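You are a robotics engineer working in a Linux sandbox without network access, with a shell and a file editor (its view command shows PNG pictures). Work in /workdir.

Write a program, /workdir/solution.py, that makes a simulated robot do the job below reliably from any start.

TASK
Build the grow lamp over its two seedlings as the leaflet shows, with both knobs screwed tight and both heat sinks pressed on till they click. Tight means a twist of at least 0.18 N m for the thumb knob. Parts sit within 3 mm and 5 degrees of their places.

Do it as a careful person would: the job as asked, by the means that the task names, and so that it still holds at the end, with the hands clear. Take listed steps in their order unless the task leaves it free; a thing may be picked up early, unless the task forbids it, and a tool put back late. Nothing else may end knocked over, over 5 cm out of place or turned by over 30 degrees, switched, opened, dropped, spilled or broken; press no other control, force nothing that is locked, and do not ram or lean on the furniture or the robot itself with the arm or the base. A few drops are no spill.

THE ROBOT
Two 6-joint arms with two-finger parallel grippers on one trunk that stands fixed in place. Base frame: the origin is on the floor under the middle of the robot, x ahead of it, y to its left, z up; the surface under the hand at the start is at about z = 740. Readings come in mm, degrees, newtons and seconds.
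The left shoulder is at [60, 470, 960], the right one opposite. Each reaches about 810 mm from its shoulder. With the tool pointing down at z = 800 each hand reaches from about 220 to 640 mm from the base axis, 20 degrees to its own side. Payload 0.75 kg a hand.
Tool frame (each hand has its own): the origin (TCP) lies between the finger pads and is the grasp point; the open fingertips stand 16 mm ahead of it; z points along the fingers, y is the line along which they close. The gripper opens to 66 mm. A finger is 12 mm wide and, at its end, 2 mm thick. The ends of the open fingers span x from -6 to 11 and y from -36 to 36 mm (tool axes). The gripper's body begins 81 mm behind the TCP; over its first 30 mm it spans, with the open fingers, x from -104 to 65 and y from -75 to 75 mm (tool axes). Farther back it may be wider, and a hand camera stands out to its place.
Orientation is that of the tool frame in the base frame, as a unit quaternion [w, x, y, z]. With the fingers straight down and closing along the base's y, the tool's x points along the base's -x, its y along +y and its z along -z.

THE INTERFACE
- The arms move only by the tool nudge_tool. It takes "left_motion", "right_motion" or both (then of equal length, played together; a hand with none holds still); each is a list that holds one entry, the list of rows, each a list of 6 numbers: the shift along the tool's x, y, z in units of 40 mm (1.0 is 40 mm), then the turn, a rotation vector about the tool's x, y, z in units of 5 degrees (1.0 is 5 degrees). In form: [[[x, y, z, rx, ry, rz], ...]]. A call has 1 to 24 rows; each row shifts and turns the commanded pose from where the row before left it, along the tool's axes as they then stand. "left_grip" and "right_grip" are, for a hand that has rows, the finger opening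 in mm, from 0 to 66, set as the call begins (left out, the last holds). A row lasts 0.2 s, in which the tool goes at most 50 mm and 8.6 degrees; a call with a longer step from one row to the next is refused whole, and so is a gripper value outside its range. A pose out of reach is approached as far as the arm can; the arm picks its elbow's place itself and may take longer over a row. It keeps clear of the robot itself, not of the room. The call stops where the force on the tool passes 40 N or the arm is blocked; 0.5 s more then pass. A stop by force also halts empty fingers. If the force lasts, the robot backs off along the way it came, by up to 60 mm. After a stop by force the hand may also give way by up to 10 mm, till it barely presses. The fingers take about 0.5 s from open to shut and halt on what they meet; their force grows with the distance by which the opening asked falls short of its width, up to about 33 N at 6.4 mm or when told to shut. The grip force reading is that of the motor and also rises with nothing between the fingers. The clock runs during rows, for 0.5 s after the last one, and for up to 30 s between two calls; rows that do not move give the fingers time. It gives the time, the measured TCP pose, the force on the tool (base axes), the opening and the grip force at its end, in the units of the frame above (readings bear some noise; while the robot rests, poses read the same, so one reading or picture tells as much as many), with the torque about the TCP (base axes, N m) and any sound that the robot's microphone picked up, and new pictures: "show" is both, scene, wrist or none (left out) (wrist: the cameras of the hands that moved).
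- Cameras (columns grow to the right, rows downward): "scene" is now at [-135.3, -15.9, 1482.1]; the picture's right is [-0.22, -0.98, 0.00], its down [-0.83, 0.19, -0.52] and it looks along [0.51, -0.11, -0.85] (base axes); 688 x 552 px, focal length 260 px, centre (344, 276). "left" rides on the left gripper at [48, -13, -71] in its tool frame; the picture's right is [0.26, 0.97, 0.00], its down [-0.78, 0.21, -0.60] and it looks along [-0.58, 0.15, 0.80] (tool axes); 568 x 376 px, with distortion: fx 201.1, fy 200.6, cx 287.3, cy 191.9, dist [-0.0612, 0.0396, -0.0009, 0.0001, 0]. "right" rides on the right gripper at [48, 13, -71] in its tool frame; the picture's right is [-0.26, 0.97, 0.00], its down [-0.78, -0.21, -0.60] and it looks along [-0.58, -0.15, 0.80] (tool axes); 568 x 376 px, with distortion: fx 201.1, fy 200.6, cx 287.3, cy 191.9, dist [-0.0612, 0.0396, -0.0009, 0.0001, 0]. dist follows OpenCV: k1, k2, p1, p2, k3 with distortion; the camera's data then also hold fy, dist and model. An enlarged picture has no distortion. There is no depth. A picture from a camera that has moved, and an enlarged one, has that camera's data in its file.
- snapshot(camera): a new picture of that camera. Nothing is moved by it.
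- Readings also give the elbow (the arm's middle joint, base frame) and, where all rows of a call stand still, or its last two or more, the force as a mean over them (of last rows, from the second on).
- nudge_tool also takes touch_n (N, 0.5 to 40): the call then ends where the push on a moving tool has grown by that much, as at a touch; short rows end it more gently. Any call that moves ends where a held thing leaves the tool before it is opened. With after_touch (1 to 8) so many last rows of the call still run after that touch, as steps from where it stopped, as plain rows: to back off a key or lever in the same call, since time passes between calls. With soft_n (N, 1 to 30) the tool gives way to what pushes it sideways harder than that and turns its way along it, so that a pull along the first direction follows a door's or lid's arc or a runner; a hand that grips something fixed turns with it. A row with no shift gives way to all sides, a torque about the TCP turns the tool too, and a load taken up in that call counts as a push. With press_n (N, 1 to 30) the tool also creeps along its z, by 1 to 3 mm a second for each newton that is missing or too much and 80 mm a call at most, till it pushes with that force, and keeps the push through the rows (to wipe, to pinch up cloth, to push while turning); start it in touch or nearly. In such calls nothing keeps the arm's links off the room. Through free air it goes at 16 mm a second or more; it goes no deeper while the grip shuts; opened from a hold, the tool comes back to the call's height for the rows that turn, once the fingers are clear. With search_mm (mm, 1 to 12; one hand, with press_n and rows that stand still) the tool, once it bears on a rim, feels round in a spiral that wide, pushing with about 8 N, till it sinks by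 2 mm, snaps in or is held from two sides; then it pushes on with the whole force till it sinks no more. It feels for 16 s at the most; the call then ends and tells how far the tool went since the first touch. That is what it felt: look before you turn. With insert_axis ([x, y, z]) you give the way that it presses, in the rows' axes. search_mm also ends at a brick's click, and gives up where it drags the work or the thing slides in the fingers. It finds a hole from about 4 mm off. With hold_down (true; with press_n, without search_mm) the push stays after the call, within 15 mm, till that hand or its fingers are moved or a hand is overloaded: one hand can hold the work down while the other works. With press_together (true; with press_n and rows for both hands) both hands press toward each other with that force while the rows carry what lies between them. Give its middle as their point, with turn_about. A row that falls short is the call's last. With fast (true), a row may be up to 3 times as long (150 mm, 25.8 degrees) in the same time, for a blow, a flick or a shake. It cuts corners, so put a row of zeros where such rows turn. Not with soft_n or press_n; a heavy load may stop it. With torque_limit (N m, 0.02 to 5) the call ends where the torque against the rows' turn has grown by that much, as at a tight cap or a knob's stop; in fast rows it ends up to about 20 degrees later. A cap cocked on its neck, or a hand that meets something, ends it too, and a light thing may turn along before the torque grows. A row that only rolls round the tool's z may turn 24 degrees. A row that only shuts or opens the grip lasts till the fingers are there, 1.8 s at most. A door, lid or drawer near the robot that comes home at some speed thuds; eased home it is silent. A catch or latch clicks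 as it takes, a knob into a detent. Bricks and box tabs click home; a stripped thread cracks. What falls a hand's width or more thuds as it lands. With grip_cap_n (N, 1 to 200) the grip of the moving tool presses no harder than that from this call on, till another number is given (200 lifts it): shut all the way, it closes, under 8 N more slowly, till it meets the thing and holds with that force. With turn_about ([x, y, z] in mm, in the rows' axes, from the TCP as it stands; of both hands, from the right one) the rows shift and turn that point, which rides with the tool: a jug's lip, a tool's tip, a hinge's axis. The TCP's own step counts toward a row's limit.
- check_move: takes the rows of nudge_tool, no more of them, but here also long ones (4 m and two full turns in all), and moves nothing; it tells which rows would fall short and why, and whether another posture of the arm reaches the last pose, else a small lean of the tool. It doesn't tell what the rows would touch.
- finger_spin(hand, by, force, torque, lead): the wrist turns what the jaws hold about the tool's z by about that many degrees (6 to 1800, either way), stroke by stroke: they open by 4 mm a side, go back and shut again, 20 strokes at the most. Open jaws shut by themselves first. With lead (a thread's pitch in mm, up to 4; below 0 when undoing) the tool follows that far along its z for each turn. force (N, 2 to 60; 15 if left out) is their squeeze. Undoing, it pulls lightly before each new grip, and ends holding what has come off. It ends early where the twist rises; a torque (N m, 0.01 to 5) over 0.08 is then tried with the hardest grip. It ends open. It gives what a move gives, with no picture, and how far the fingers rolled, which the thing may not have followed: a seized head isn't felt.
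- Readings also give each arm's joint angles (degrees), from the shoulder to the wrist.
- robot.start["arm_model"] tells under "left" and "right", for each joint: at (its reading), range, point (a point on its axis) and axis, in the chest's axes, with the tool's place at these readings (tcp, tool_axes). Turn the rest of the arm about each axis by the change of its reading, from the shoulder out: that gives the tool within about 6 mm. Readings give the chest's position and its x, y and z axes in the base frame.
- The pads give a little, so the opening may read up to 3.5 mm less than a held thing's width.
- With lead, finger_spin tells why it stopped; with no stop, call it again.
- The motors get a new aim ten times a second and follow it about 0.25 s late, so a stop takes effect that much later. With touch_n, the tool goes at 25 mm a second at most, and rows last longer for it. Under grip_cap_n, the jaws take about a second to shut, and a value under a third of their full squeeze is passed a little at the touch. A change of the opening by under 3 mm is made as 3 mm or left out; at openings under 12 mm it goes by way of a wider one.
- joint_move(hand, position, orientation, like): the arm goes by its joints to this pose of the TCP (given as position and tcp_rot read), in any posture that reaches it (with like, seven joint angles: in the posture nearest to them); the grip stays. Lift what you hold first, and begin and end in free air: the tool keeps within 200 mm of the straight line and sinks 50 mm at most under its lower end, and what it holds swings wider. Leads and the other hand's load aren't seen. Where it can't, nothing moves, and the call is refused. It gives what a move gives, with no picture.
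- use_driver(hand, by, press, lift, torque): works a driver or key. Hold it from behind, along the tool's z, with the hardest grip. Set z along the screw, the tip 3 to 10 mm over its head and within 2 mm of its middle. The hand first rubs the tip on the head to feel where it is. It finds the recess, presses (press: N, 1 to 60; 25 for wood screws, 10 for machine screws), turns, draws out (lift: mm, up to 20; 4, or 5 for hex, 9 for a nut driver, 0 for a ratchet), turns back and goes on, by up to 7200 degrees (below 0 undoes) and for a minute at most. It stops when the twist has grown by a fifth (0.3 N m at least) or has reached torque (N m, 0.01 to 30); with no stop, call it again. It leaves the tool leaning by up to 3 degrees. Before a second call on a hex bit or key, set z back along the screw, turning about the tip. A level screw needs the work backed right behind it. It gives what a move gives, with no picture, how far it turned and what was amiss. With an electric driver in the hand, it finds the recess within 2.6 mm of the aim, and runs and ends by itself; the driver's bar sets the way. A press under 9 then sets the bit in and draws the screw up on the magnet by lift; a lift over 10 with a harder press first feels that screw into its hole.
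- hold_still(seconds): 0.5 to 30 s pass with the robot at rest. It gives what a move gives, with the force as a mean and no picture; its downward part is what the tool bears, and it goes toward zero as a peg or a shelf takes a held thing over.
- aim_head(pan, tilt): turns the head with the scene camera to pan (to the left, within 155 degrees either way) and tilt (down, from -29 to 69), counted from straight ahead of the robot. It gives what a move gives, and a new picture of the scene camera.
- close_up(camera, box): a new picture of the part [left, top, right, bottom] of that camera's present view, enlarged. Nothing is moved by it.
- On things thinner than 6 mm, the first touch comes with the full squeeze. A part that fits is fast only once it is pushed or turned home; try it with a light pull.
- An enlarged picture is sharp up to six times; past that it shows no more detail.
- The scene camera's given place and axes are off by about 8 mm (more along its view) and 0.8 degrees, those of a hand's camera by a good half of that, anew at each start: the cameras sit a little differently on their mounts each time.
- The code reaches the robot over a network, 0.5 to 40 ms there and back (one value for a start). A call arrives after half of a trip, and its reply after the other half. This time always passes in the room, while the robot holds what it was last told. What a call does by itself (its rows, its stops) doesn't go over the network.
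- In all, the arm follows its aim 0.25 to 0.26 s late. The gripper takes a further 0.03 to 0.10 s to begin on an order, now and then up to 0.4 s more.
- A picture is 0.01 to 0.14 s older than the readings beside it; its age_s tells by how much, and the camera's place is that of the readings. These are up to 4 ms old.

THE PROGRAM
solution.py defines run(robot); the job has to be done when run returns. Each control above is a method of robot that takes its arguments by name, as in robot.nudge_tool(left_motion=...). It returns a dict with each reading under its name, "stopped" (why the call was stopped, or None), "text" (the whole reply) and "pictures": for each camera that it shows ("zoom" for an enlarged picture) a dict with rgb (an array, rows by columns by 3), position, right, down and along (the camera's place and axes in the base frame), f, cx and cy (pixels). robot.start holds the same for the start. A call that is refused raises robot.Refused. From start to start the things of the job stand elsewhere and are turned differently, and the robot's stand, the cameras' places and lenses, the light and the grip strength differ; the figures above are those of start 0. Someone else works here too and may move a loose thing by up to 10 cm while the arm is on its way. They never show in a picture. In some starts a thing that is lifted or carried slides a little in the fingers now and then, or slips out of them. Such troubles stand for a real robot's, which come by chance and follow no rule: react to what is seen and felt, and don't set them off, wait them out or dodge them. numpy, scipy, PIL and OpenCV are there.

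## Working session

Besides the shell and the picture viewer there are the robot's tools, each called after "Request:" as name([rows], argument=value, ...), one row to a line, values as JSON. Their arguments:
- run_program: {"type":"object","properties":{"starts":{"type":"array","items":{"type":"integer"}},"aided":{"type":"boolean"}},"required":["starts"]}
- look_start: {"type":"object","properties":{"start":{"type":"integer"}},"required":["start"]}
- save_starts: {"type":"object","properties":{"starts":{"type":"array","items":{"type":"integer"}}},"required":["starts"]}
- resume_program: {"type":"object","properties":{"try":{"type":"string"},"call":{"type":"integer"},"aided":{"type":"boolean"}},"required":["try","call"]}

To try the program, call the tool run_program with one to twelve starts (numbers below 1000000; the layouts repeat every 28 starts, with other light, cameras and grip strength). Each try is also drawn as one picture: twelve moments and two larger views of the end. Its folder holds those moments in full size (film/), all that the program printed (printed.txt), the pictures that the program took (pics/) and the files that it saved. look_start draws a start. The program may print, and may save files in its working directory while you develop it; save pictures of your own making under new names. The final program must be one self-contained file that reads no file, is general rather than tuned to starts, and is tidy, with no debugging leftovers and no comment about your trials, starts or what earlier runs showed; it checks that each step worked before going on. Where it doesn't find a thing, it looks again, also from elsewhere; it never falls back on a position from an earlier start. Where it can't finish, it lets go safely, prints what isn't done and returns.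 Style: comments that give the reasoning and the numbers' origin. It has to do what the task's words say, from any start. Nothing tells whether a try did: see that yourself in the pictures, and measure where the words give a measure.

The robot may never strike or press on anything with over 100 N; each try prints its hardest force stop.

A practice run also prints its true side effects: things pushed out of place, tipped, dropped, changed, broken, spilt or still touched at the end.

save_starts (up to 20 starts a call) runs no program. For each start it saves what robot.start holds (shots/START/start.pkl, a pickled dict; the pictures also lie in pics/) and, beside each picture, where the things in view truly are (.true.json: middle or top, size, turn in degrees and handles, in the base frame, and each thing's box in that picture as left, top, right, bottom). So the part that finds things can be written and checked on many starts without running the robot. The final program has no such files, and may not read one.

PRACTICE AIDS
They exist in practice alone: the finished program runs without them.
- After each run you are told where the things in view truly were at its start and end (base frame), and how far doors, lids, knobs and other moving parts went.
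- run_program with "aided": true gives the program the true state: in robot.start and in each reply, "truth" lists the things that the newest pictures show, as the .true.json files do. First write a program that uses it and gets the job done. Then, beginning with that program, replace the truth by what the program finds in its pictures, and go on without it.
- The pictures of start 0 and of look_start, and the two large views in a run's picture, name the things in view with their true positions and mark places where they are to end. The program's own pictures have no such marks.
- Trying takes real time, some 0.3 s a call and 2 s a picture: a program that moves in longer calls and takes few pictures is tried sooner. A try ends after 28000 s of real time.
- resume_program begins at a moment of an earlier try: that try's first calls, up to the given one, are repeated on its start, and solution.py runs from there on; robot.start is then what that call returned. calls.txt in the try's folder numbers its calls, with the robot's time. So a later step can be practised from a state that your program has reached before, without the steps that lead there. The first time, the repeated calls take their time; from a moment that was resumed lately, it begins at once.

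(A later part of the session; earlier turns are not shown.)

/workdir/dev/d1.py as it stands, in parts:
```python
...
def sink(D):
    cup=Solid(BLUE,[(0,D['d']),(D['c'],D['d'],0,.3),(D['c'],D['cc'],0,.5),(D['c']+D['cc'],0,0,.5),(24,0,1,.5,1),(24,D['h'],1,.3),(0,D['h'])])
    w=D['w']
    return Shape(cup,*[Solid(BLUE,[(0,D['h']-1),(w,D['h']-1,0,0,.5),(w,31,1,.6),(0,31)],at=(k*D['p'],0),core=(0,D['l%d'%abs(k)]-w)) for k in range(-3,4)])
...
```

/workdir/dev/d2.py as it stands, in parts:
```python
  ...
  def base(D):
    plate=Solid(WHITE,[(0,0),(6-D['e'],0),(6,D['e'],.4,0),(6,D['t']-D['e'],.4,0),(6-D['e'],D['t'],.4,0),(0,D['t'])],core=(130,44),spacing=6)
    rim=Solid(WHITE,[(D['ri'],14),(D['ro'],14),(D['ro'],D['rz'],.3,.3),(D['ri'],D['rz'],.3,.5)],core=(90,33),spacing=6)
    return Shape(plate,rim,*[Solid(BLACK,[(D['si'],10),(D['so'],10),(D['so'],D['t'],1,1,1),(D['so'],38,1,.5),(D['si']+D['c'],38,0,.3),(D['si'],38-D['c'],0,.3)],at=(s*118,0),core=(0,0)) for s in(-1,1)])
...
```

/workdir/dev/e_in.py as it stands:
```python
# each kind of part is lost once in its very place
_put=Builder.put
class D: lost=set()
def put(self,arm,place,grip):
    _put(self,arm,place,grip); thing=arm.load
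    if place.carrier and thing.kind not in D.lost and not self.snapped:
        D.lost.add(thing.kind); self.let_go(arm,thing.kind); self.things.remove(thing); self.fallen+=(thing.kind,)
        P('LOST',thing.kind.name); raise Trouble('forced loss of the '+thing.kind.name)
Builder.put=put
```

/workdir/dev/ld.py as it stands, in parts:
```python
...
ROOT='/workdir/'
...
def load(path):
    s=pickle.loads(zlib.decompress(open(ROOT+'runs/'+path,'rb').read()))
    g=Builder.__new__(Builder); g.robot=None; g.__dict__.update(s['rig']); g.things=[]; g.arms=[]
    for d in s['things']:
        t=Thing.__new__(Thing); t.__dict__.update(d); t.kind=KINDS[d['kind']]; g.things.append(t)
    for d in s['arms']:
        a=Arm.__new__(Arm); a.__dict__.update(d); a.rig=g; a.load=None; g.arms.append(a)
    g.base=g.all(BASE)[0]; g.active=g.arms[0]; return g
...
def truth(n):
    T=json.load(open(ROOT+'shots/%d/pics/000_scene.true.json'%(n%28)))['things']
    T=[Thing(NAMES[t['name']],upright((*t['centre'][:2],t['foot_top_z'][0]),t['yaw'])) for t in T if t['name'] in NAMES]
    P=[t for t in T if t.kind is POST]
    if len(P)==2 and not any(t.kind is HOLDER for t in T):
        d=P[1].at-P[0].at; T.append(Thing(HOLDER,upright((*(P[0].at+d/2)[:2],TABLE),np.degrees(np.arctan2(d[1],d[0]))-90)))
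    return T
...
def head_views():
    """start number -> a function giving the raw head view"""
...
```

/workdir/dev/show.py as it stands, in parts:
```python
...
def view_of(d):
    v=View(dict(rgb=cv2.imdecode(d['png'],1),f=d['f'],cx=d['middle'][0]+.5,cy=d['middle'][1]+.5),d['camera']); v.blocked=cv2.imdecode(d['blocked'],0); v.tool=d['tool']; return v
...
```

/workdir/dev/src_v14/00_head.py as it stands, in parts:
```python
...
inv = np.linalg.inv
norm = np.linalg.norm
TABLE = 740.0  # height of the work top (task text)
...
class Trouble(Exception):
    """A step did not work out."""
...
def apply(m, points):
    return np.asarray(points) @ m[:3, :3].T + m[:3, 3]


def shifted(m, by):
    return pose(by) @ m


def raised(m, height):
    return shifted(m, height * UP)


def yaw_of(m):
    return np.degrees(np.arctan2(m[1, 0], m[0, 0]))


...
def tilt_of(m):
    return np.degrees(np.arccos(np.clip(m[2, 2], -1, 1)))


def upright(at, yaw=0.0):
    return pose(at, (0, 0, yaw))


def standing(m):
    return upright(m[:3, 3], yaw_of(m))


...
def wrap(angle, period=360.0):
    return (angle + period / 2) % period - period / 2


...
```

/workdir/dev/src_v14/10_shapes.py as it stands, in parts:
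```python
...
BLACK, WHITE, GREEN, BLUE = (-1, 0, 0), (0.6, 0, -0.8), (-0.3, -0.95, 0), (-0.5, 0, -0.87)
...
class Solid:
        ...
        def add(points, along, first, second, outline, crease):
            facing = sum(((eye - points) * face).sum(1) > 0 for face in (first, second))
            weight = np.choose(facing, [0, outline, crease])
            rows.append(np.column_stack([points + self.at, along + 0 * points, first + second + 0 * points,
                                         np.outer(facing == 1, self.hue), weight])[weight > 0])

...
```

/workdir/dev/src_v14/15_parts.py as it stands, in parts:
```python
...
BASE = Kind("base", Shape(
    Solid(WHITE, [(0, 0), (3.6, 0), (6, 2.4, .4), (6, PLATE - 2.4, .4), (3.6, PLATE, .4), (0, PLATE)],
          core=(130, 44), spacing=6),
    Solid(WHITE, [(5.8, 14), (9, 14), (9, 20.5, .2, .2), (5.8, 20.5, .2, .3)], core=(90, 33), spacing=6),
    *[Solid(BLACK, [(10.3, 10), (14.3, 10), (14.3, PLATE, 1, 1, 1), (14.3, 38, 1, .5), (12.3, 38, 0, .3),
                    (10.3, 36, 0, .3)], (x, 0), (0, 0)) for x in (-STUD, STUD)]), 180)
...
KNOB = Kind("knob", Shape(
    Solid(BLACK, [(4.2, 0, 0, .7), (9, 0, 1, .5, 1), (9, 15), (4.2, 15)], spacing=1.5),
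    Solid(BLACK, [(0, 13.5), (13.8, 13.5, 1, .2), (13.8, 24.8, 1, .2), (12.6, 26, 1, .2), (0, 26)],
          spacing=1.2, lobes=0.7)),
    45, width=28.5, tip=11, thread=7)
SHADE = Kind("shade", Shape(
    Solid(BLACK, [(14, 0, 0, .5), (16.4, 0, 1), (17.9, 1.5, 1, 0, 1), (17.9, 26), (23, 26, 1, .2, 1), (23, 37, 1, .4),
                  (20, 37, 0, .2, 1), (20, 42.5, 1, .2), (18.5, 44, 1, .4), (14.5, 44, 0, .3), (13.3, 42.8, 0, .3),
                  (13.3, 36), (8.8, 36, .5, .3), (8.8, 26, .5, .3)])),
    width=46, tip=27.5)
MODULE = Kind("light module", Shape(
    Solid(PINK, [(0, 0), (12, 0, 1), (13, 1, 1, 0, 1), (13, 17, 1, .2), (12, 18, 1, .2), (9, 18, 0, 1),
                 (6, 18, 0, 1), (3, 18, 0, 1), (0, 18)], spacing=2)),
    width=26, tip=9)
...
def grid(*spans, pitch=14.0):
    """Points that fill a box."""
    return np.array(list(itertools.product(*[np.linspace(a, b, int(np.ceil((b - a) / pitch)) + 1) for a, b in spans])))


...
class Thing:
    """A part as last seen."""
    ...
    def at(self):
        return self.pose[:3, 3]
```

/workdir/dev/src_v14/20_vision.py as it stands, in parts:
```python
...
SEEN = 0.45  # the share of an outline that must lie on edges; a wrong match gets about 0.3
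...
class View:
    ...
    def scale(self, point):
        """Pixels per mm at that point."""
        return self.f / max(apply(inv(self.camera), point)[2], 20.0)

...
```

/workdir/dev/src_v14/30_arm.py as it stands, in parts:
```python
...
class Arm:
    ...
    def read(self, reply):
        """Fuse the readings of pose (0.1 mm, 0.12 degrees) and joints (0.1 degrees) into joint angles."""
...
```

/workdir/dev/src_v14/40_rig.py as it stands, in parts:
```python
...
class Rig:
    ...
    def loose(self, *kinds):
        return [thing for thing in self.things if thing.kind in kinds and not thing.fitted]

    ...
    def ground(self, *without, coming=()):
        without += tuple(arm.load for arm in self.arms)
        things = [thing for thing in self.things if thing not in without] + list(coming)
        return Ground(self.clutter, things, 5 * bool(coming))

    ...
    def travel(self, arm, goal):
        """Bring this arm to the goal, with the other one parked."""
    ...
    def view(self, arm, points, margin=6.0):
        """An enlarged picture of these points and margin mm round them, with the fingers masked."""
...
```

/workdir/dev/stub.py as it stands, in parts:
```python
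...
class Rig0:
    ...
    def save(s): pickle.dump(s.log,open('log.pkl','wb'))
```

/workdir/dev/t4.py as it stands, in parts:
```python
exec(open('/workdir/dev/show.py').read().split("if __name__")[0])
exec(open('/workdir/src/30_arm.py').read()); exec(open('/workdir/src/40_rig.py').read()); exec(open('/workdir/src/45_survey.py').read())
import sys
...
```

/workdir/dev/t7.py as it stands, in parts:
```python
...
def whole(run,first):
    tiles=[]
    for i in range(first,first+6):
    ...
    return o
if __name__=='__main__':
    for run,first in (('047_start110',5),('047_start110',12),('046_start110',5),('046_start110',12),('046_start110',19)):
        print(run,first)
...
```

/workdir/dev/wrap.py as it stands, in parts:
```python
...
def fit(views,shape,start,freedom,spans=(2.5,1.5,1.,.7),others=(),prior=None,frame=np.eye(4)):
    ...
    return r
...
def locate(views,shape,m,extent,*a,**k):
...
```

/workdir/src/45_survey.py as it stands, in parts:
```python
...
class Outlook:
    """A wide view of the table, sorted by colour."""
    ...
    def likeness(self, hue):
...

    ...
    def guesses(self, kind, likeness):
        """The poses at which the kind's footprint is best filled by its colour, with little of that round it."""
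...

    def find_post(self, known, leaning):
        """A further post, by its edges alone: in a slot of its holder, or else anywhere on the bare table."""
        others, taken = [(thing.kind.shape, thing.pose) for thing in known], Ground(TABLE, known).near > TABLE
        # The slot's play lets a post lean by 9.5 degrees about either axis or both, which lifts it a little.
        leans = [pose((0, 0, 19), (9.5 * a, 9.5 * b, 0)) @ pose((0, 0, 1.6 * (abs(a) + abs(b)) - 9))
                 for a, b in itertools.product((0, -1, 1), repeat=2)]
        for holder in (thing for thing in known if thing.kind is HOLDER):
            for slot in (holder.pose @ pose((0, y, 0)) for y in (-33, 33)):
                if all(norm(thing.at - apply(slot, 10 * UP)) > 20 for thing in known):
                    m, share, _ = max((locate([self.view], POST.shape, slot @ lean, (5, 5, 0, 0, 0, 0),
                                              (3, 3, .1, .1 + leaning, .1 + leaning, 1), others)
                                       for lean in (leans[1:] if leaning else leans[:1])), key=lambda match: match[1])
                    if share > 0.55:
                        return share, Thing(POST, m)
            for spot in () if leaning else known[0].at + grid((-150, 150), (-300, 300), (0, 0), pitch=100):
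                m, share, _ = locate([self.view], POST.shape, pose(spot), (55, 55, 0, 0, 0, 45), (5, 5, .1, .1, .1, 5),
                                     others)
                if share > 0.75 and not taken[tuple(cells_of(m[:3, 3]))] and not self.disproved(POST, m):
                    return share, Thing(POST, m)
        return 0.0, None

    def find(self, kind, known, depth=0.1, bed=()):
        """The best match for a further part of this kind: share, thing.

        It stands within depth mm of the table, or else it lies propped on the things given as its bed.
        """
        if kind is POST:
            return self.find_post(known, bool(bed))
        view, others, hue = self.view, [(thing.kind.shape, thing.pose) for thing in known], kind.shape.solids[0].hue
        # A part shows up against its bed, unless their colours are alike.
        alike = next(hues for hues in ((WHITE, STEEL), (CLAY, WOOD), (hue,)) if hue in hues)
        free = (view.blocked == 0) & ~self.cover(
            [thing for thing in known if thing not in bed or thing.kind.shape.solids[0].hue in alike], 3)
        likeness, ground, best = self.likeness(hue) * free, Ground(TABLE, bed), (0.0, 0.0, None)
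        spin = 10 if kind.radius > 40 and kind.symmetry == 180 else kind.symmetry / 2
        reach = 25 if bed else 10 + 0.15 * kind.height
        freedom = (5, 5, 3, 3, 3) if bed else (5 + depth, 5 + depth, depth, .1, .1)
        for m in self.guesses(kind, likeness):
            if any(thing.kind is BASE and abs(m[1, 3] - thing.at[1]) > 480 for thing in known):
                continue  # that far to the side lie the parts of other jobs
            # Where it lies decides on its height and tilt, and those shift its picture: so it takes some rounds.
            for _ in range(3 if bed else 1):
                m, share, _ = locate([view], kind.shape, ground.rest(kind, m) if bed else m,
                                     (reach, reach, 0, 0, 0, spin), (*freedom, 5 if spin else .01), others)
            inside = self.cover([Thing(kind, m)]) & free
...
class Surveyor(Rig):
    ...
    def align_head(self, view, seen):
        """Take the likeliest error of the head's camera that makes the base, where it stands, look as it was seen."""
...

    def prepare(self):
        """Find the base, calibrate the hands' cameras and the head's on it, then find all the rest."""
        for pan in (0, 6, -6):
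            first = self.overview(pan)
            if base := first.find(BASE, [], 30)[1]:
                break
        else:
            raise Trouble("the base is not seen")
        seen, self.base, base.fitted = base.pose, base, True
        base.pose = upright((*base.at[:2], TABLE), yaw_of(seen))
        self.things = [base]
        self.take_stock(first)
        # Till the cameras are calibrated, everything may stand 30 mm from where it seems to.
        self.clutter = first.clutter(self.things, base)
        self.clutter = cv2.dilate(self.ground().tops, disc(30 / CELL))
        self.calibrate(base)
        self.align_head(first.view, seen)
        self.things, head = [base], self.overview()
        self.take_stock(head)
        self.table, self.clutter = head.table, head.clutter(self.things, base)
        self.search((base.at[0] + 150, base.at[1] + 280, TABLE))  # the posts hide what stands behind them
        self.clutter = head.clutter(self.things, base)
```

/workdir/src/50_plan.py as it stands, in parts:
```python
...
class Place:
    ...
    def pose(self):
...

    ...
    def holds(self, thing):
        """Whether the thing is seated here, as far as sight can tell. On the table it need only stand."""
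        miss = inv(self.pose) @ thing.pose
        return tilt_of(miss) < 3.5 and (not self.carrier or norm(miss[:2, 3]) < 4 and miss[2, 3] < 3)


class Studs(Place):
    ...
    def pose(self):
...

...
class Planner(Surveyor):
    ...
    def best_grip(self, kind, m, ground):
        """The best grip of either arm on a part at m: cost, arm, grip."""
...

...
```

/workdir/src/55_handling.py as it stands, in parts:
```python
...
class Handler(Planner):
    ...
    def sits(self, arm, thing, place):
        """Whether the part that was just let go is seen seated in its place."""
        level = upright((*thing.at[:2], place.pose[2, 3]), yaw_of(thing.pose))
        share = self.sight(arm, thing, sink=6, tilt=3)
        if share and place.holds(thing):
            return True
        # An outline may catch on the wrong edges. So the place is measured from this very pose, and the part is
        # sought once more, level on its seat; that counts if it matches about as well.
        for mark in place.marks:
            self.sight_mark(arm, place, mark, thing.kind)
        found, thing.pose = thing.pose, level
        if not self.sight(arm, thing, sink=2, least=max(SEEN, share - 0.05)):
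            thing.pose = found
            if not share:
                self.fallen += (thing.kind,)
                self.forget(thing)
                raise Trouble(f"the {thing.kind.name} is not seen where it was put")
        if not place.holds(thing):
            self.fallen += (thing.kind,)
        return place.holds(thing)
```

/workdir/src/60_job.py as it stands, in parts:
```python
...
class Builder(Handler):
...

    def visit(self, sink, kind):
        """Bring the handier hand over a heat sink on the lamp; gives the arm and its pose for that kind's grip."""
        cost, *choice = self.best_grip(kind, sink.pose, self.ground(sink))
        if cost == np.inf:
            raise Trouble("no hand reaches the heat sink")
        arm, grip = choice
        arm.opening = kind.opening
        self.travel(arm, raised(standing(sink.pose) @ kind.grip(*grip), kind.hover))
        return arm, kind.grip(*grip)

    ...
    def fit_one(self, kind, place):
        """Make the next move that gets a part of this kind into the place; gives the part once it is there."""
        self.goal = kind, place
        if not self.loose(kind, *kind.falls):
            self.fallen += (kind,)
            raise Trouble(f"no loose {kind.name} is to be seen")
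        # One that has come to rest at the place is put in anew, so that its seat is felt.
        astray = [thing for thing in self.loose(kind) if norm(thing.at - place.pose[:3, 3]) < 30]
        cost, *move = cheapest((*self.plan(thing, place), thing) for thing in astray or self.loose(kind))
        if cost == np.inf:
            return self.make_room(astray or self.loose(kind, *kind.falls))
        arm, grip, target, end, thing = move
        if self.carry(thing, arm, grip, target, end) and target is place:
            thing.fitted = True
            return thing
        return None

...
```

View /workdir/pics/a.png

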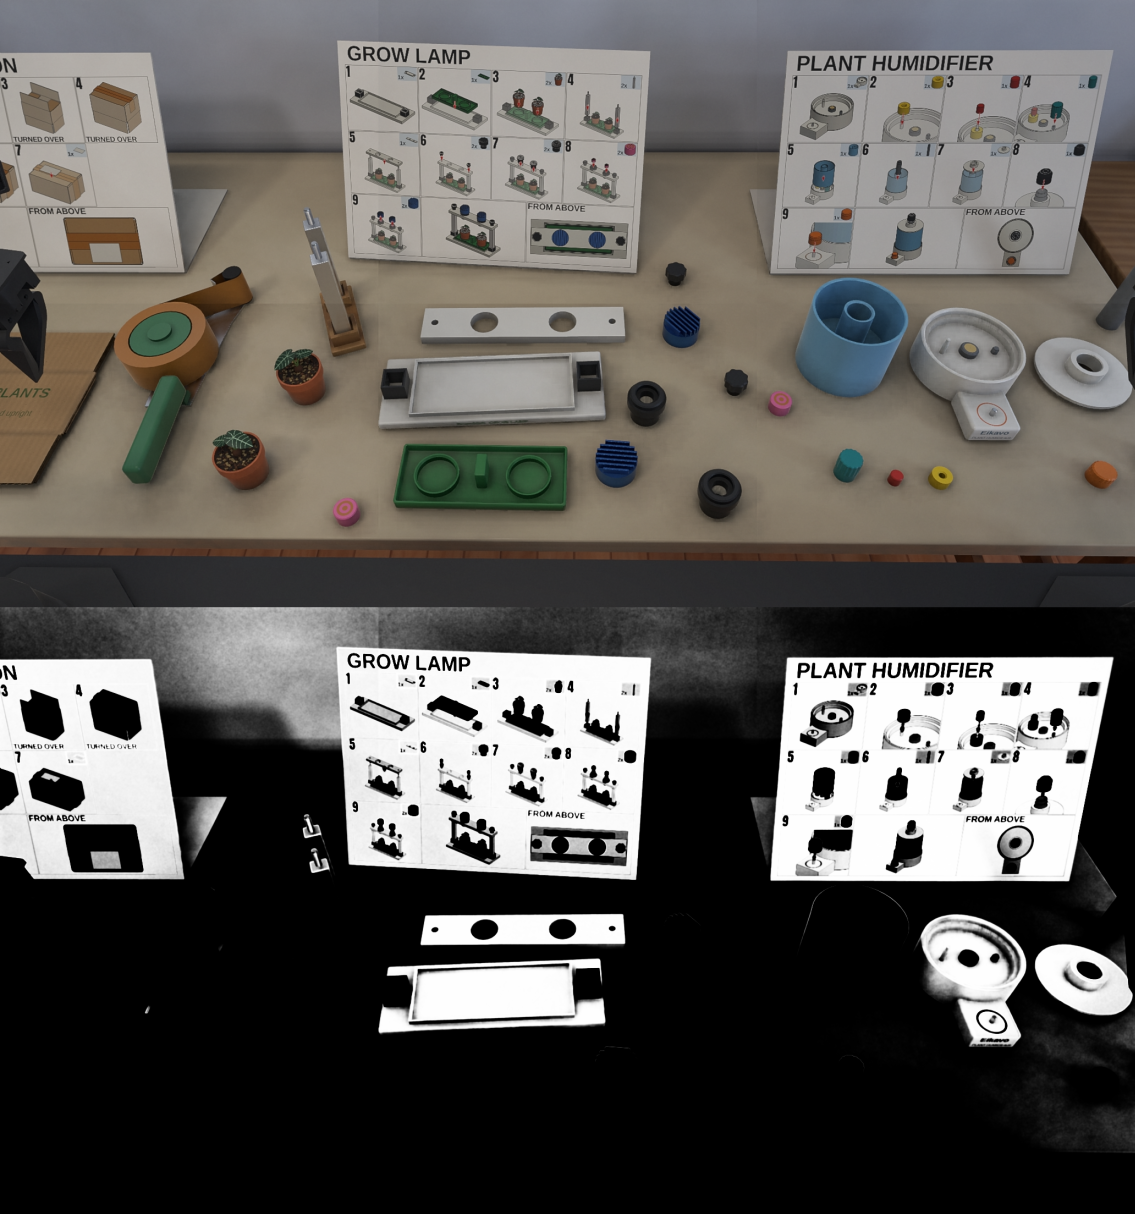

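```bash
cd /workdir; cat > dev/t8.py <<'EOF'
exec(open('/workdir/dev/t7.py').read().split("if __name__")[0])
V=head_views(); V['110a']=lambda:whole('047_start110',5)
rows=[]
for n,f in V.items():
    v=f(); o=Outlook(v,()); t=o.find(BASE,[],30)
    m=next(iter(o.guesses(BASE,o.likeness(WHITE)))) if t[1] is None else upright((*t[1].at[:2],TABLE),yaw_of(t[1].pose))
    ray=m[:3,3]-v.camera[:3,3]; ray/=norm(ray)
    R=[locate([v],BASE.shape,shifted(m,d*ray),(15.7,15.7,0,0,0,10),(35,35,30,.1,.1,5)) for d in (-50,-25,0,25,50)]
    b=max(R,key=lambda r:r[1]); rows.append((round(float(t[0]),2),n,[round(float(r[1]),2) for r in R],round(b[0][2,3]-TABLE)))
rows.sort(key=lambda r:r[0])
for r in rows[:12]: print(r)
print(len(rows),np.percentile([r[0] for r in rows],[5,25,50]),'best',np.percentile([max(r[2]) for r in rows],[0,5,25,50])*100,'z',np.percentile([r[3] for r in rows],[0,5,50,95,100]))
EOF
export OMP_NUM_THREADS=1; time python3 dev/t8.py
```

```text
(0.0, '110a', [0.35, 0.28, 0.45, 0.85, 0.77], -24)
(0.56, 23, [0.43, 0.35, 0.55, 0.88, 0.8], -28)
(0.57, 50, [0.3, 0.34, 0.68, 0.87, 0.77], -27)
(0.6, 110, [0.34, 0.27, 0.6, 0.83, 0.77], -24)
(0.62, 17, [0.42, 0.35, 0.62, 0.83, 0.79], -21)
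(0.63, 41, [0.37, 0.34, 0.63, 0.85, 0.77], -21)
(0.63, 56, [0.29, 0.38, 0.63, 0.81, 0.72], -18)
(0.65, 15, [0.45, 0.39, 0.48, 0.85, 0.83], -28)
(0.67, 115, [0.39, 0.58, 0.66, 0.9, 0.78], -15)
(0.7, 4, [0.38, 0.44, 0.73, 0.91, 0.82], -22)
(0.7, 75, [0.66, 0.87, 0.7, 0.46, 0.51], 14)
(0.7, 78, [0.33, 0.32, 0.7, 0.9, 0.84], -22)
114 [0.6 0.8 0.9] best [81. 83. 86. 88.] z [-28.  -22.   -2.   11.3  17. ]
real	3m22.312s
user	3m15.179s
sys	0m4.265s
```

```bash
cd /workdir; cat > /tmp/ed.py <<'EOF'
def sub(f,a,b):
    s=open('src/'+f).read(); assert s.count(a)==1,(f,a,s.count(a)); open('src/'+f,'w').write(s.replace(a,b))
S='45_survey.py'
sub(S,'''    def find_post(self, known, leaning):
''','''    def find_base(self):
        """The base's pose as seen, or None. The camera may be some 30 mm off along its view, which alters the scale."""
        eye = self.view.camera[:3, 3]
        found = [locate([self.view], BASE.shape, shifted(m, farther * (m[:3, 3] - eye) / norm(m[:3, 3] - eye)),
                        (16, 16, 0, 0, 0, 10), (35, 35, 30, .1, .1, 5))[:2]
                 for m in self.guesses(BASE, self.likeness(WHITE)) for farther in (-25, 0, 25, 50)]
        m, share = max(found, key=lambda match: match[1], default=(None, 0))
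        return m if share > SEEN + 0.1 else None

    def find_post(self, known, leaning):
''')
sub(S,'''    def find(self, kind, known, depth=0.1, bed=()):
        """The best match for a further part of this kind: share, thing.

        It stands within depth mm of the table, or else it lies propped on the things given as its bed.
        """
''','''    def find(self, kind, known, bed=()):
        """The best match for a further part of this kind, on the table or propped on its bed: share, thing."""
''')
sub(S,"else (5 + depth, 5 + depth, depth, .1, .1)","else (5, 5, .1, .1, .1)")
sub(S,'''            if base := first.find(BASE, [], 30)[1]:
                break
        else:
            raise Trouble("the base is not seen")
        seen, self.base, base.fitted = base.pose, base, True
        base.pose = upright((*base.at[:2], TABLE), yaw_of(seen))
        self.things = [base]
''','''            if (seen := first.find_base()) is not None:
                break
        else:
            raise Trouble("the base is not seen")
        self.base = base = Thing(BASE, upright((*seen[:2, 3], TABLE), yaw_of(seen)))
        self.things, base.fitted = [base], True
''')
EOF
python3 /tmp/ed.py; awk 'length>120' src/*.py; cat > dev/t9.py <<'EOF'
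exec(open('/workdir/dev/t7.py').read().split("if __name__")[0])
import os
seen_=set(); rows=[]
for f in sorted(glob.glob(ROOT+'runs/*_start*/first.pkl'))[::-1]:
    run=f.split('/')[-2]; n=run.split('start')[1]
    if n in seen_ or not os.path.exists(ROOT+'runs/'+run+'/cp_0.bin'): continue
    seen_.add(n); g=load(run+'/cp_0.bin'); v=view_of(run+'/first.pkl'); t=time.time(); m=Outlook(v,()).find_base(); t=time.time()-t
    if m is None: print('none',run); continue
    ray=m[:3,3]-v.camera[:3,3]; flat=m[:3,3]+ray*(TABLE-m[2,3])/ray[2]; old=g.head_error.copy(); g.align_head(v,m)
    P=grid((300,600),(-300,300),(TABLE,TABLE),pitch=300)
    rows.append((int(n),*(m[:3,3]-g.base.at),*(flat-g.base.at)[:2],norm(apply(old,P)-apply(g.head_error,P),axis=1).max(),t))
R=np.array(rows); np.save('/tmp/t9.npy',R); print(len(R),'mean',R.mean(0),'\nsd',R.std(0),'\nmax',np.abs(R).max(0)); print(R[np.argsort(-R[:,6])[:6]])
for k in (0,.3,.6,1): e=norm((1-k)*R[:,1:3]+k*R[:,4:6],axis=1); print(k,np.percentile(e,[50,90,100]))
EOF
export OMP_NUM_THREADS=1; time python3 dev/t9.py
```

```text
91 mean [62.6 -2.6  0.5 -3.1 -4.7  0.4  3.1  4.5] 
sd [30.   9.3  9.2 10.1 11.5  9.3  6.3  0.2] 
max [110.   25.3  24.8  28.   40.2  24.8  20.4   5.1]
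[[ 52.  -14.2 -12.6  17.   -2.  -10.4  20.4   4.4]
 [ 40.    3.3   3.3  15.3  16.3   4.6  20.    4.5]
 [ 55.  -11.9  16.6   9.6  -3.3  16.1  18.5   4.3]
 [ 83.   -8.8   9.6  12.8   2.6   8.8  17.9   4.4]
 [ 50.   -2.4 -14.  -26.5 -21.5 -16.7  17.5   4.5]
 [ 78.   -7.3  -1.5 -22.3 -23.3  -4.1  17.    4.6]]
0 [11.9 19.  25.7]
0.3 [12.7 18.4 30. ]
0.6 [12.2 20.  34.5]
1 [13.3 23.9 40.4]
real	7m5.703s
user	6m45.930s
sys	0m19.820s
```

```bash
cd /workdir; cat > dev/t10.py <<'EOF'
exec(open('/workdir/dev/t7.py').read().split("if __name__")[0])
import os,copy
R=np.load('/tmp/t9.npy'); worst=[int(n) for n in R[np.argsort(-R[:,6])[:14],0]]+[int(n) for n in R[np.argsort(R[:,6])[:2],0]]
for n in worst:
    run=[f.split('/')[-2] for f in sorted(glob.glob(ROOT+'runs/*_start%d/first.pkl'%n)) if os.path.exists(f[:-9]+'cp_0.bin')][-1]
    g=load(run+'/cp_0.bin'); v=view_of(run+'/first.pkl'); m=Outlook(v,()).find_base(); old=g.head_error.copy(); g.align_head(v,m)
    T=truth(n); tb=next(t for t in T if t.kind is BASE)
    d=wrap(yaw_of(g.base.pose)-yaw_of(tb.pose),180); to=upright(g.base.at,d)@pose(-tb.at); out=[]
    for e in (old,g.head_error):
        w=copy.copy(v); w.camera=e@v.camera
        s=fit([w],BASE.shape,g.base.pose,(.01,)*6,(1.6,))[1]
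        E=[norm((locate([w],t.kind.shape,to@t.pose,(18,18,0,0,0,0),(5,5,.1,.1,.1,.01))[0]-to@t.pose)[:2,3]) for t in T if t.kind in(SHADE,MODULE,KNOB)]
        out.append('share %.2f err mean %.1f max %.1f'%(s,np.mean(E),np.max(E)))
    print(run,'| old',out[0],'| new',out[1],flush=True)
EOF
export OMP_NUM_THREADS=1; time python3 dev/t10.py
```

```text
030_start52 | old share 0.82 err mean 5.0 max 7.7 | new share 0.89 err mean 1.5 max 3.1
041_start40 | old share 0.79 err mean 7.4 max 9.9 | new share 0.88 err mean 1.8 max 2.2
031_start55 | old share 0.78 err mean 6.6 max 8.9 | new share 0.84 err mean 1.8 max 2.5
037_start83 | old share 0.75 err mean 6.4 max 8.5 | new share 0.85 err mean 1.8 max 2.6
030_start50 | old share 0.70 err mean 5.3 max 6.1 | new share 0.86 err mean 1.3 max 2.1
039_start78 | old share 0.72 err mean 5.7 max 7.0 | new share 0.91 err mean 0.7 max 1.2
047_start107 | old share 0.78 err mean 5.5 max 8.4 | new share 0.87 err mean 1.4 max 1.8
040_start91 | old share 0.81 err mean 5.2 max 8.1 | new share 0.87 err mean 2.0 max 3.4
026_start23 | old share 0.69 err mean 4.6 max 6.3 | new share 0.90 err mean 1.1 max 1.4
044_start99 | old share 0.79 err mean 3.7 max 4.8 | new share 0.86 err mean 1.9 max 3.5
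035_start57 | old share 0.76 err mean 3.7 max 7.0 | new share 0.84 err mean 1.8 max 2.3
035_start43 | old share 0.79 err mean 3.8 max 5.8 | new share 0.87 err mean 2.5 max 4.2
036_start75 | old share 0.74 err mean 5.9 max 8.5 | new share 0.87 err mean 1.8 max 2.6
039_start82 | old share 0.76 err mean 2.7 max 5.5 | new share 0.82 err mean 0.8 max 1.2
041_start13 | old share 0.84 err mean 1.7 max 3.1 | new share 0.84 err mean 1.7 max 3.1
036_start73 | old share 0.86 err mean 1.0 max 2.0 | new share 0.86 err mean 1.0 max 2.0
real	1m32.843s
user	1m27.194s
sys	0m6.080s
```

```bash
cd /workdir; cat > /tmp/ed.py <<'EOF'
def sub(f,a,b):
    s=open('src/'+f).read(); assert s.count(a)==1,(f,a,s.count(a)); open('src/'+f,'w').write(s.replace(a,b))
J,PL,H='60_job.py','50_plan.py','55_handling.py'
sub(J,'''    def visit(self, sink, kind):
        """Bring the handier hand over a heat sink on the lamp; gives the arm and its pose for that kind's grip."""
        cost, *choice = self.best_grip(kind, sink.pose, self.ground(sink))
        if cost == np.inf:
            raise Trouble("no hand reaches the heat sink")
        arm, grip = choice
        arm.opening = kind.opening
        self.travel(arm, raised(standing(sink.pose) @ kind.grip(*grip), kind.hover))
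''','''    def visit(self, thing, kind):
        """Bring the handier hand over a part on the lamp; gives the arm, and that kind's grip in the part's frame."""
        cost, *choice = self.best_grip(kind, thing.pose, self.ground(thing))
        if cost == np.inf:
            raise Trouble(f"no hand reaches the {kind.name} on the lamp")
        arm, grip = choice
        arm.opening = kind.opening
        self.travel(arm, raised(standing(thing.pose) @ kind.grip(*grip), kind.hover))
''')
sub(J,'''        # One that has come to rest at the place is put in anew, so that its seat is felt.
        astray = [thing for thing in self.loose(kind) if norm(thing.at - place.pose[:3, 3]) < 30]
''','''        # One that has dropped into the place stays if it is seated, and else is the one to move.
        astray = [thing for thing in self.loose(kind) if norm(thing.at - place.pose[:3, 3]) < 30]
        for thing in astray:
            if not thing.measured and self.sits(self.visit(thing, kind)[0], thing, place):
                thing.fitted = True
                return thing
''')
sub(PL,'''        miss = inv(self.pose) @ thing.pose
        return tilt_of(miss) < 3.5 and (not self.carrier or norm(miss[:2, 3]) < 4 and miss[2, 3] < 3)
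''','''        miss = inv(self.pose) @ thing.pose
        seated = norm(miss[:2, 3]) < 4 and miss[2, 3] < 3 + thing.kind.thread
        return tilt_of(miss) < 3.5 and (seated or not self.carrier)
''')
sub(H,'''"""Whether the part that was just let go is seen seated in its place."""''','''"""Whether the part under the open hand is seen seated in its place."""''')
EOF
python3 /tmp/ed.py; awk 'length>120' src/*.py; sed -n '/def fit_one/,/def fasten/p' src/60_job.py; sed -n '/def prepare/,$p' src/45_survey.py; ./build.sh -q dev/e_in.py
```

```text
    def fit_one(self, kind, place):
        """Make the next move that gets a part of this kind into the place; gives the part once it is there."""
        self.goal = kind, place
        if not self.loose(kind, *kind.falls):
            self.fallen += (kind,)
            raise Trouble(f"no loose {kind.name} is to be seen")
        # One that has dropped into the place stays if it is seated, and else is the one to move.
        astray = [thing for thing in self.loose(kind) if norm(thing.at - place.pose[:3, 3]) < 30]
        for thing in astray:
            if not thing.measured and self.sits(self.visit(thing, kind)[0], thing, place):
                thing.fitted = True
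                return thing
        cost, *move = cheapest((*self.plan(thing, place), thing) for thing in astray or self.loose(kind))
        if cost == np.inf:
            return self.make_room(astray or self.loose(kind, *kind.falls))
        arm, grip, target, end, thing = move
        if self.carry(thing, arm, grip, target, end) and target is place:
            thing.fitted = True
            return thing
        return None

    def fasten(self, place):
    def prepare(self):
        """Find the base, calibrate the hands' cameras and the head's on it, then find all the rest."""
        for pan in (0, 6, -6):
            first = self.overview(pan)
            if (seen := first.find_base()) is not None:
                break
        else:
            raise Trouble("the base is not seen")
        self.base = base = Thing(BASE, upright((*seen[:2, 3], TABLE), yaw_of(seen)))
        self.things, base.fitted = [base], True
        self.take_stock(first)
        # Till the cameras are calibrated, everything may stand 30 mm from where it seems to.
        self.clutter = first.clutter(self.things, base)
        self.clutter = cv2.dilate(self.ground().tops, disc(30 / CELL))
        self.calibrate(base)
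        self.align_head(first.view, seen)
        self.things, head = [base], self.overview()
        self.take_stock(head)
        self.table, self.clutter = head.table, head.clutter(self.things, base)
        self.search((base.at[0] + 150, base.at[1] + 280, TABLE))  # the posts hide what stands behind them
        self.clutter = head.clutter(self.things, base)
```

Request:
run_program(starts=[100,107,110])

```text
start 100: the program ran to its end; ended at 1845 s after 1040 calls; force stops 0; side effects: none; picture: runs/048_start100/film.png
truly, at the start (base frame, mm): lamp base middle [434.0, 55.0, 759.0], turned -88.0 degrees; pot saucer middle [307.0, 78.0, 757.0], turned -84.0 degrees; lamp bar middle [562.0, 79.0, 747.0], turned -89.0 degrees; square post middle [569.0, 264.0, 832.0], turned -80.0 degrees; seedling pot middle [321.0, 331.0, 780.0], turned 137.0 degrees; lamp shade middle [590.0, -289.0, 762.0], turned 139.0 degrees; light module middle [493.0, 298.0, 749.0], turned -63.0 degrees; square post middle [634.0, 276.0, 832.0], turned -80.0 degrees; seedling pot middle [408.0, 258.0, 780.0], turned -172.0 degrees; lamp shade middle [408.0, -144.0, 762.0], turned 21.0 degrees; light module middle [293.0, -161.0, 749.0], turned -61.0 degrees; thumb knob middle [566.0, -149.0, 753.0], turned 100.0 degrees; heat sink middle [445.0, -230.0, 755.0], turned 165.0 degrees; thumb knob middle [353.0, -241.0, 753.0], turned -43.0 degrees; heat sink middle [338.0, -68.0, 755.0], turned 89.0 degrees; post holder middle [601.0, 270.0, 754.0], turned -80.0 degrees
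truly, at the end (base frame, mm): lamp base middle [434.0, 55.0, 759.0], turned -88.0 degrees; pot saucer middle [434.0, 56.0, 771.0], turned -88.0 degrees; lamp bar middle [434.0, 56.0, 901.0], turned -88.0 degrees; square post middle [429.0, 173.0, 836.0], turned -88.0 degrees; seedling pot middle [432.0, 108.0, 798.0], turned 124.0 degrees; lamp shade middle [437.0, 4.0, 904.0], turned -99.0 degrees; light module middle [432.0, 107.0, 928.0], turned -31.0 degrees; square post middle [438.0, -62.0, 836.0], turned -179.0 degrees; seedling pot middle [435.0, 3.0, 798.0], turned 159.0 degrees; lamp shade middle [433.0, 107.0, 904.0], turned 59.0 degrees; light module middle [437.0, 4.0, 928.0], turned -179.0 degrees; thumb knob middle [438.0, -62.0, 921.0], turned 88.0 degrees; heat sink middle [445.0, -230.0, 755.0], turned 165.0 degrees; thumb knob middle [429.0, 173.0, 921.0], turned -1.0 degrees; heat sink middle [433.0, 107.0, 936.0], turned 103.0 degrees; float ring middle [315.0, -455.0, 747.0], turned 90.0 degrees
truly, parts that move: brown carton right bottom flap turns from 90 (shut) to 0 (open) degrees: -0 at the start, -0 to -0 on the way, -0 at the end
Mishap: forced loss of the saucer
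Mishap: forced loss of the pot
Mishap: forced loss of the post
Mishap: forced loss of the bar
Mishap: forced loss of the knob
Mishap: forced loss of the shade
Mishap: forced loss of the light module
Mishap: forced loss of the heat sink
Mishap: no loose light module is to be seen
Mishap: no loose light module is to be seen
Mishap: no loose light module is to be seen
doubts [] fitted 12
FAILED Trouble('no loose light module is to be seen')

start 107: the program ran to its end; ended at 2082 s after 1209 calls; force stops 0; side effects: none; picture: runs/048_start107/film.png
truly, at the start (base frame, mm): lamp base middle [445.0, 41.0, 759.0], turned -84.0 degrees; pot saucer middle [325.0, 60.0, 757.0], turned -90.0 degrees; lamp bar middle [603.0, 47.0, 747.0], turned -91.0 degrees; square post middle [548.0, 263.0, 832.0], turned -61.0 degrees; seedling pot middle [347.0, 312.0, 780.0], turned -143.0 degrees; lamp shade middle [530.0, -159.0, 762.0], turned 116.0 degrees; light module middle [338.0, 240.0, 749.0], turned 36.0 degrees; square post middle [605.0, 295.0, 832.0], turned -61.0 degrees; seedling pot middle [459.0, 343.0, 780.0], turned -21.0 degrees; lamp shade middle [626.0, -251.0, 762.0], turned -14.0 degrees; light module middle [257.0, -34.0, 749.0], turned 74.0 degrees; thumb knob middle [501.0, -234.0, 753.0], turned -90.0 degrees; heat sink middle [299.0, -101.0, 755.0], turned 125.0 degrees; thumb knob middle [419.0, -140.0, 753.0], turned -97.0 degrees; heat sink middle [391.0, -228.0, 755.0], turned -21.0 degrees; filter cartridge middle [325.0, -352.0, 756.0], turned 90.0 degrees
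truly, at the end (base frame, mm): lamp base middle [445.0, 41.0, 759.0], turned -84.0 degrees; pot saucer middle [446.0, 40.0, 771.0], turned -84.0 degrees; lamp bar middle [447.0, 41.0, 901.0], turned -84.0 degrees; square post middle [434.0, 158.0, 836.0], turned 5.0 degrees; seedling pot middle [441.0, 92.0, 798.0], turned -152.0 degrees; lamp shade middle [453.0, -10.0, 904.0], turned 107.0 degrees; light module middle [443.0, 93.0, 928.0], turned 87.0 degrees; square post middle [458.0, -77.0, 836.0], turned -85.0 degrees; seedling pot middle [452.0, -12.0, 798.0], turned -90.0 degrees; lamp shade middle [442.0, 93.0, 904.0], turned 58.0 degrees; light module middle [453.0, -9.0, 928.0], turned -10.0 degrees; thumb knob middle [460.0, -77.0, 921.0], turned -122.0 degrees; heat sink middle [443.0, 94.0, 936.0], turned 95.0 degrees; thumb knob middle [435.0, 159.0, 921.0], turned -91.0 degrees; heat sink middle [391.0, -228.0, 755.0], turned -21.0 degrees; float ring middle [315.0, -455.0, 747.0], turned 90.0 degrees
truly, parts that move: brown carton right bottom flap turns from 90 (shut) to 0 (open) degrees: -0 at the start, -0 to -0 on the way, -0 at the end
Mishap: forced loss of the saucer
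Mishap: forced loss of the pot
Mishap: forced loss of the post
Mishap: the post does not go in
Mishap: forced loss of the bar
Mishap: forced loss of the knob
Mishap: forced loss of the shade
Mishap: forced loss of the light module
Mishap: forced loss of the heat sink
Mishap: no loose light module is to be seen
Mishap: no loose light module is to be seen
Mishap: no loose light module is to be seen
doubts [] fitted 12
FAILED Trouble('no loose light module is to be seen')

start 110: the program ran to its end; ended at 1832 s after 1009 calls; force stops 0; side effects: none; picture: runs/048_start110/film.png
truly, at the start (base frame, mm): lamp base middle [435.0, 108.0, 759.0], turned -87.0 degrees; pot saucer middle [313.0, 110.0, 757.0], turned -91.0 degrees; lamp bar middle [541.0, 76.0, 747.0], turned -89.0 degrees; square post middle [521.0, 310.0, 832.0], turned -69.0 degrees; seedling pot middle [318.0, 379.0, 780.0], turned -116.0 degrees; lamp shade middle [403.0, -79.0, 762.0], turned 6.0 degrees; light module middle [267.0, 255.0, 749.0], turned 145.0 degrees; square post middle [583.0, 334.0, 832.0], turned -69.0 degrees; seedling pot middle [434.0, 340.0, 780.0], turned 122.0 degrees; lamp shade middle [284.0, -150.0, 762.0], turned 13.0 degrees; light module middle [414.0, -243.0, 749.0], turned -121.0 degrees; thumb knob middle [631.0, -134.0, 753.0], turned 66.0 degrees; heat sink middle [532.0, -133.0, 755.0], turned 128.0 degrees; thumb knob middle [441.0, -192.0, 753.0], turned 173.0 degrees; heat sink middle [328.0, -41.0, 755.0], turned 175.0 degrees; post holder middle [552.0, 322.0, 754.0], turned -69.0 degrees
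truly, at the end (base frame, mm): lamp base middle [435.0, 107.0, 759.0], turned -87.0 degrees; pot saucer middle [436.0, 107.0, 771.0], turned -87.0 degrees; lamp bar middle [436.0, 107.0, 901.0], turned -87.0 degrees; square post middle [442.0, -10.0, 836.0], turned -179.0 degrees; seedling pot middle [434.0, 159.0, 798.0], turned -143.0 degrees; lamp shade middle [438.0, 55.0, 904.0], turned -108.0 degrees; light module middle [433.0, 159.0, 928.0], turned -120.0 degrees; square post middle [429.0, 225.0, 836.0], turned -87.0 degrees; seedling pot middle [440.0, 56.0, 798.0], turned 139.0 degrees; lamp shade middle [433.0, 159.0, 904.0], turned 45.0 degrees; light module middle [438.0, 55.0, 928.0], turned 48.0 degrees; thumb knob middle [442.0, -10.0, 921.0], turned 78.0 degrees; heat sink middle [532.0, -133.0, 755.0], turned 128.0 degrees; thumb knob middle [429.0, 225.0, 921.0], turned 117.0 degrees; heat sink middle [433.0, 159.0, 936.0], turned -86.0 degrees; float ring middle [315.0, -405.0, 747.0], turned 90.0 degrees
Mishap: forced loss of the saucer
Mishap: forced loss of the pot
Mishap: forced loss of the post
Mishap: forced loss of the bar
Mishap: forced loss of the knob
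Mishap: forced loss of the shade
Mishap: forced loss of the light module
Mishap: forced loss of the heat sink
Mishap: no loose light module is to be seen
Mishap: no loose light module is to be seen
Mishap: no loose light module is to be seen
doubts [] fitted 12
FAILED Trouble('no loose light module is to be seen')
```

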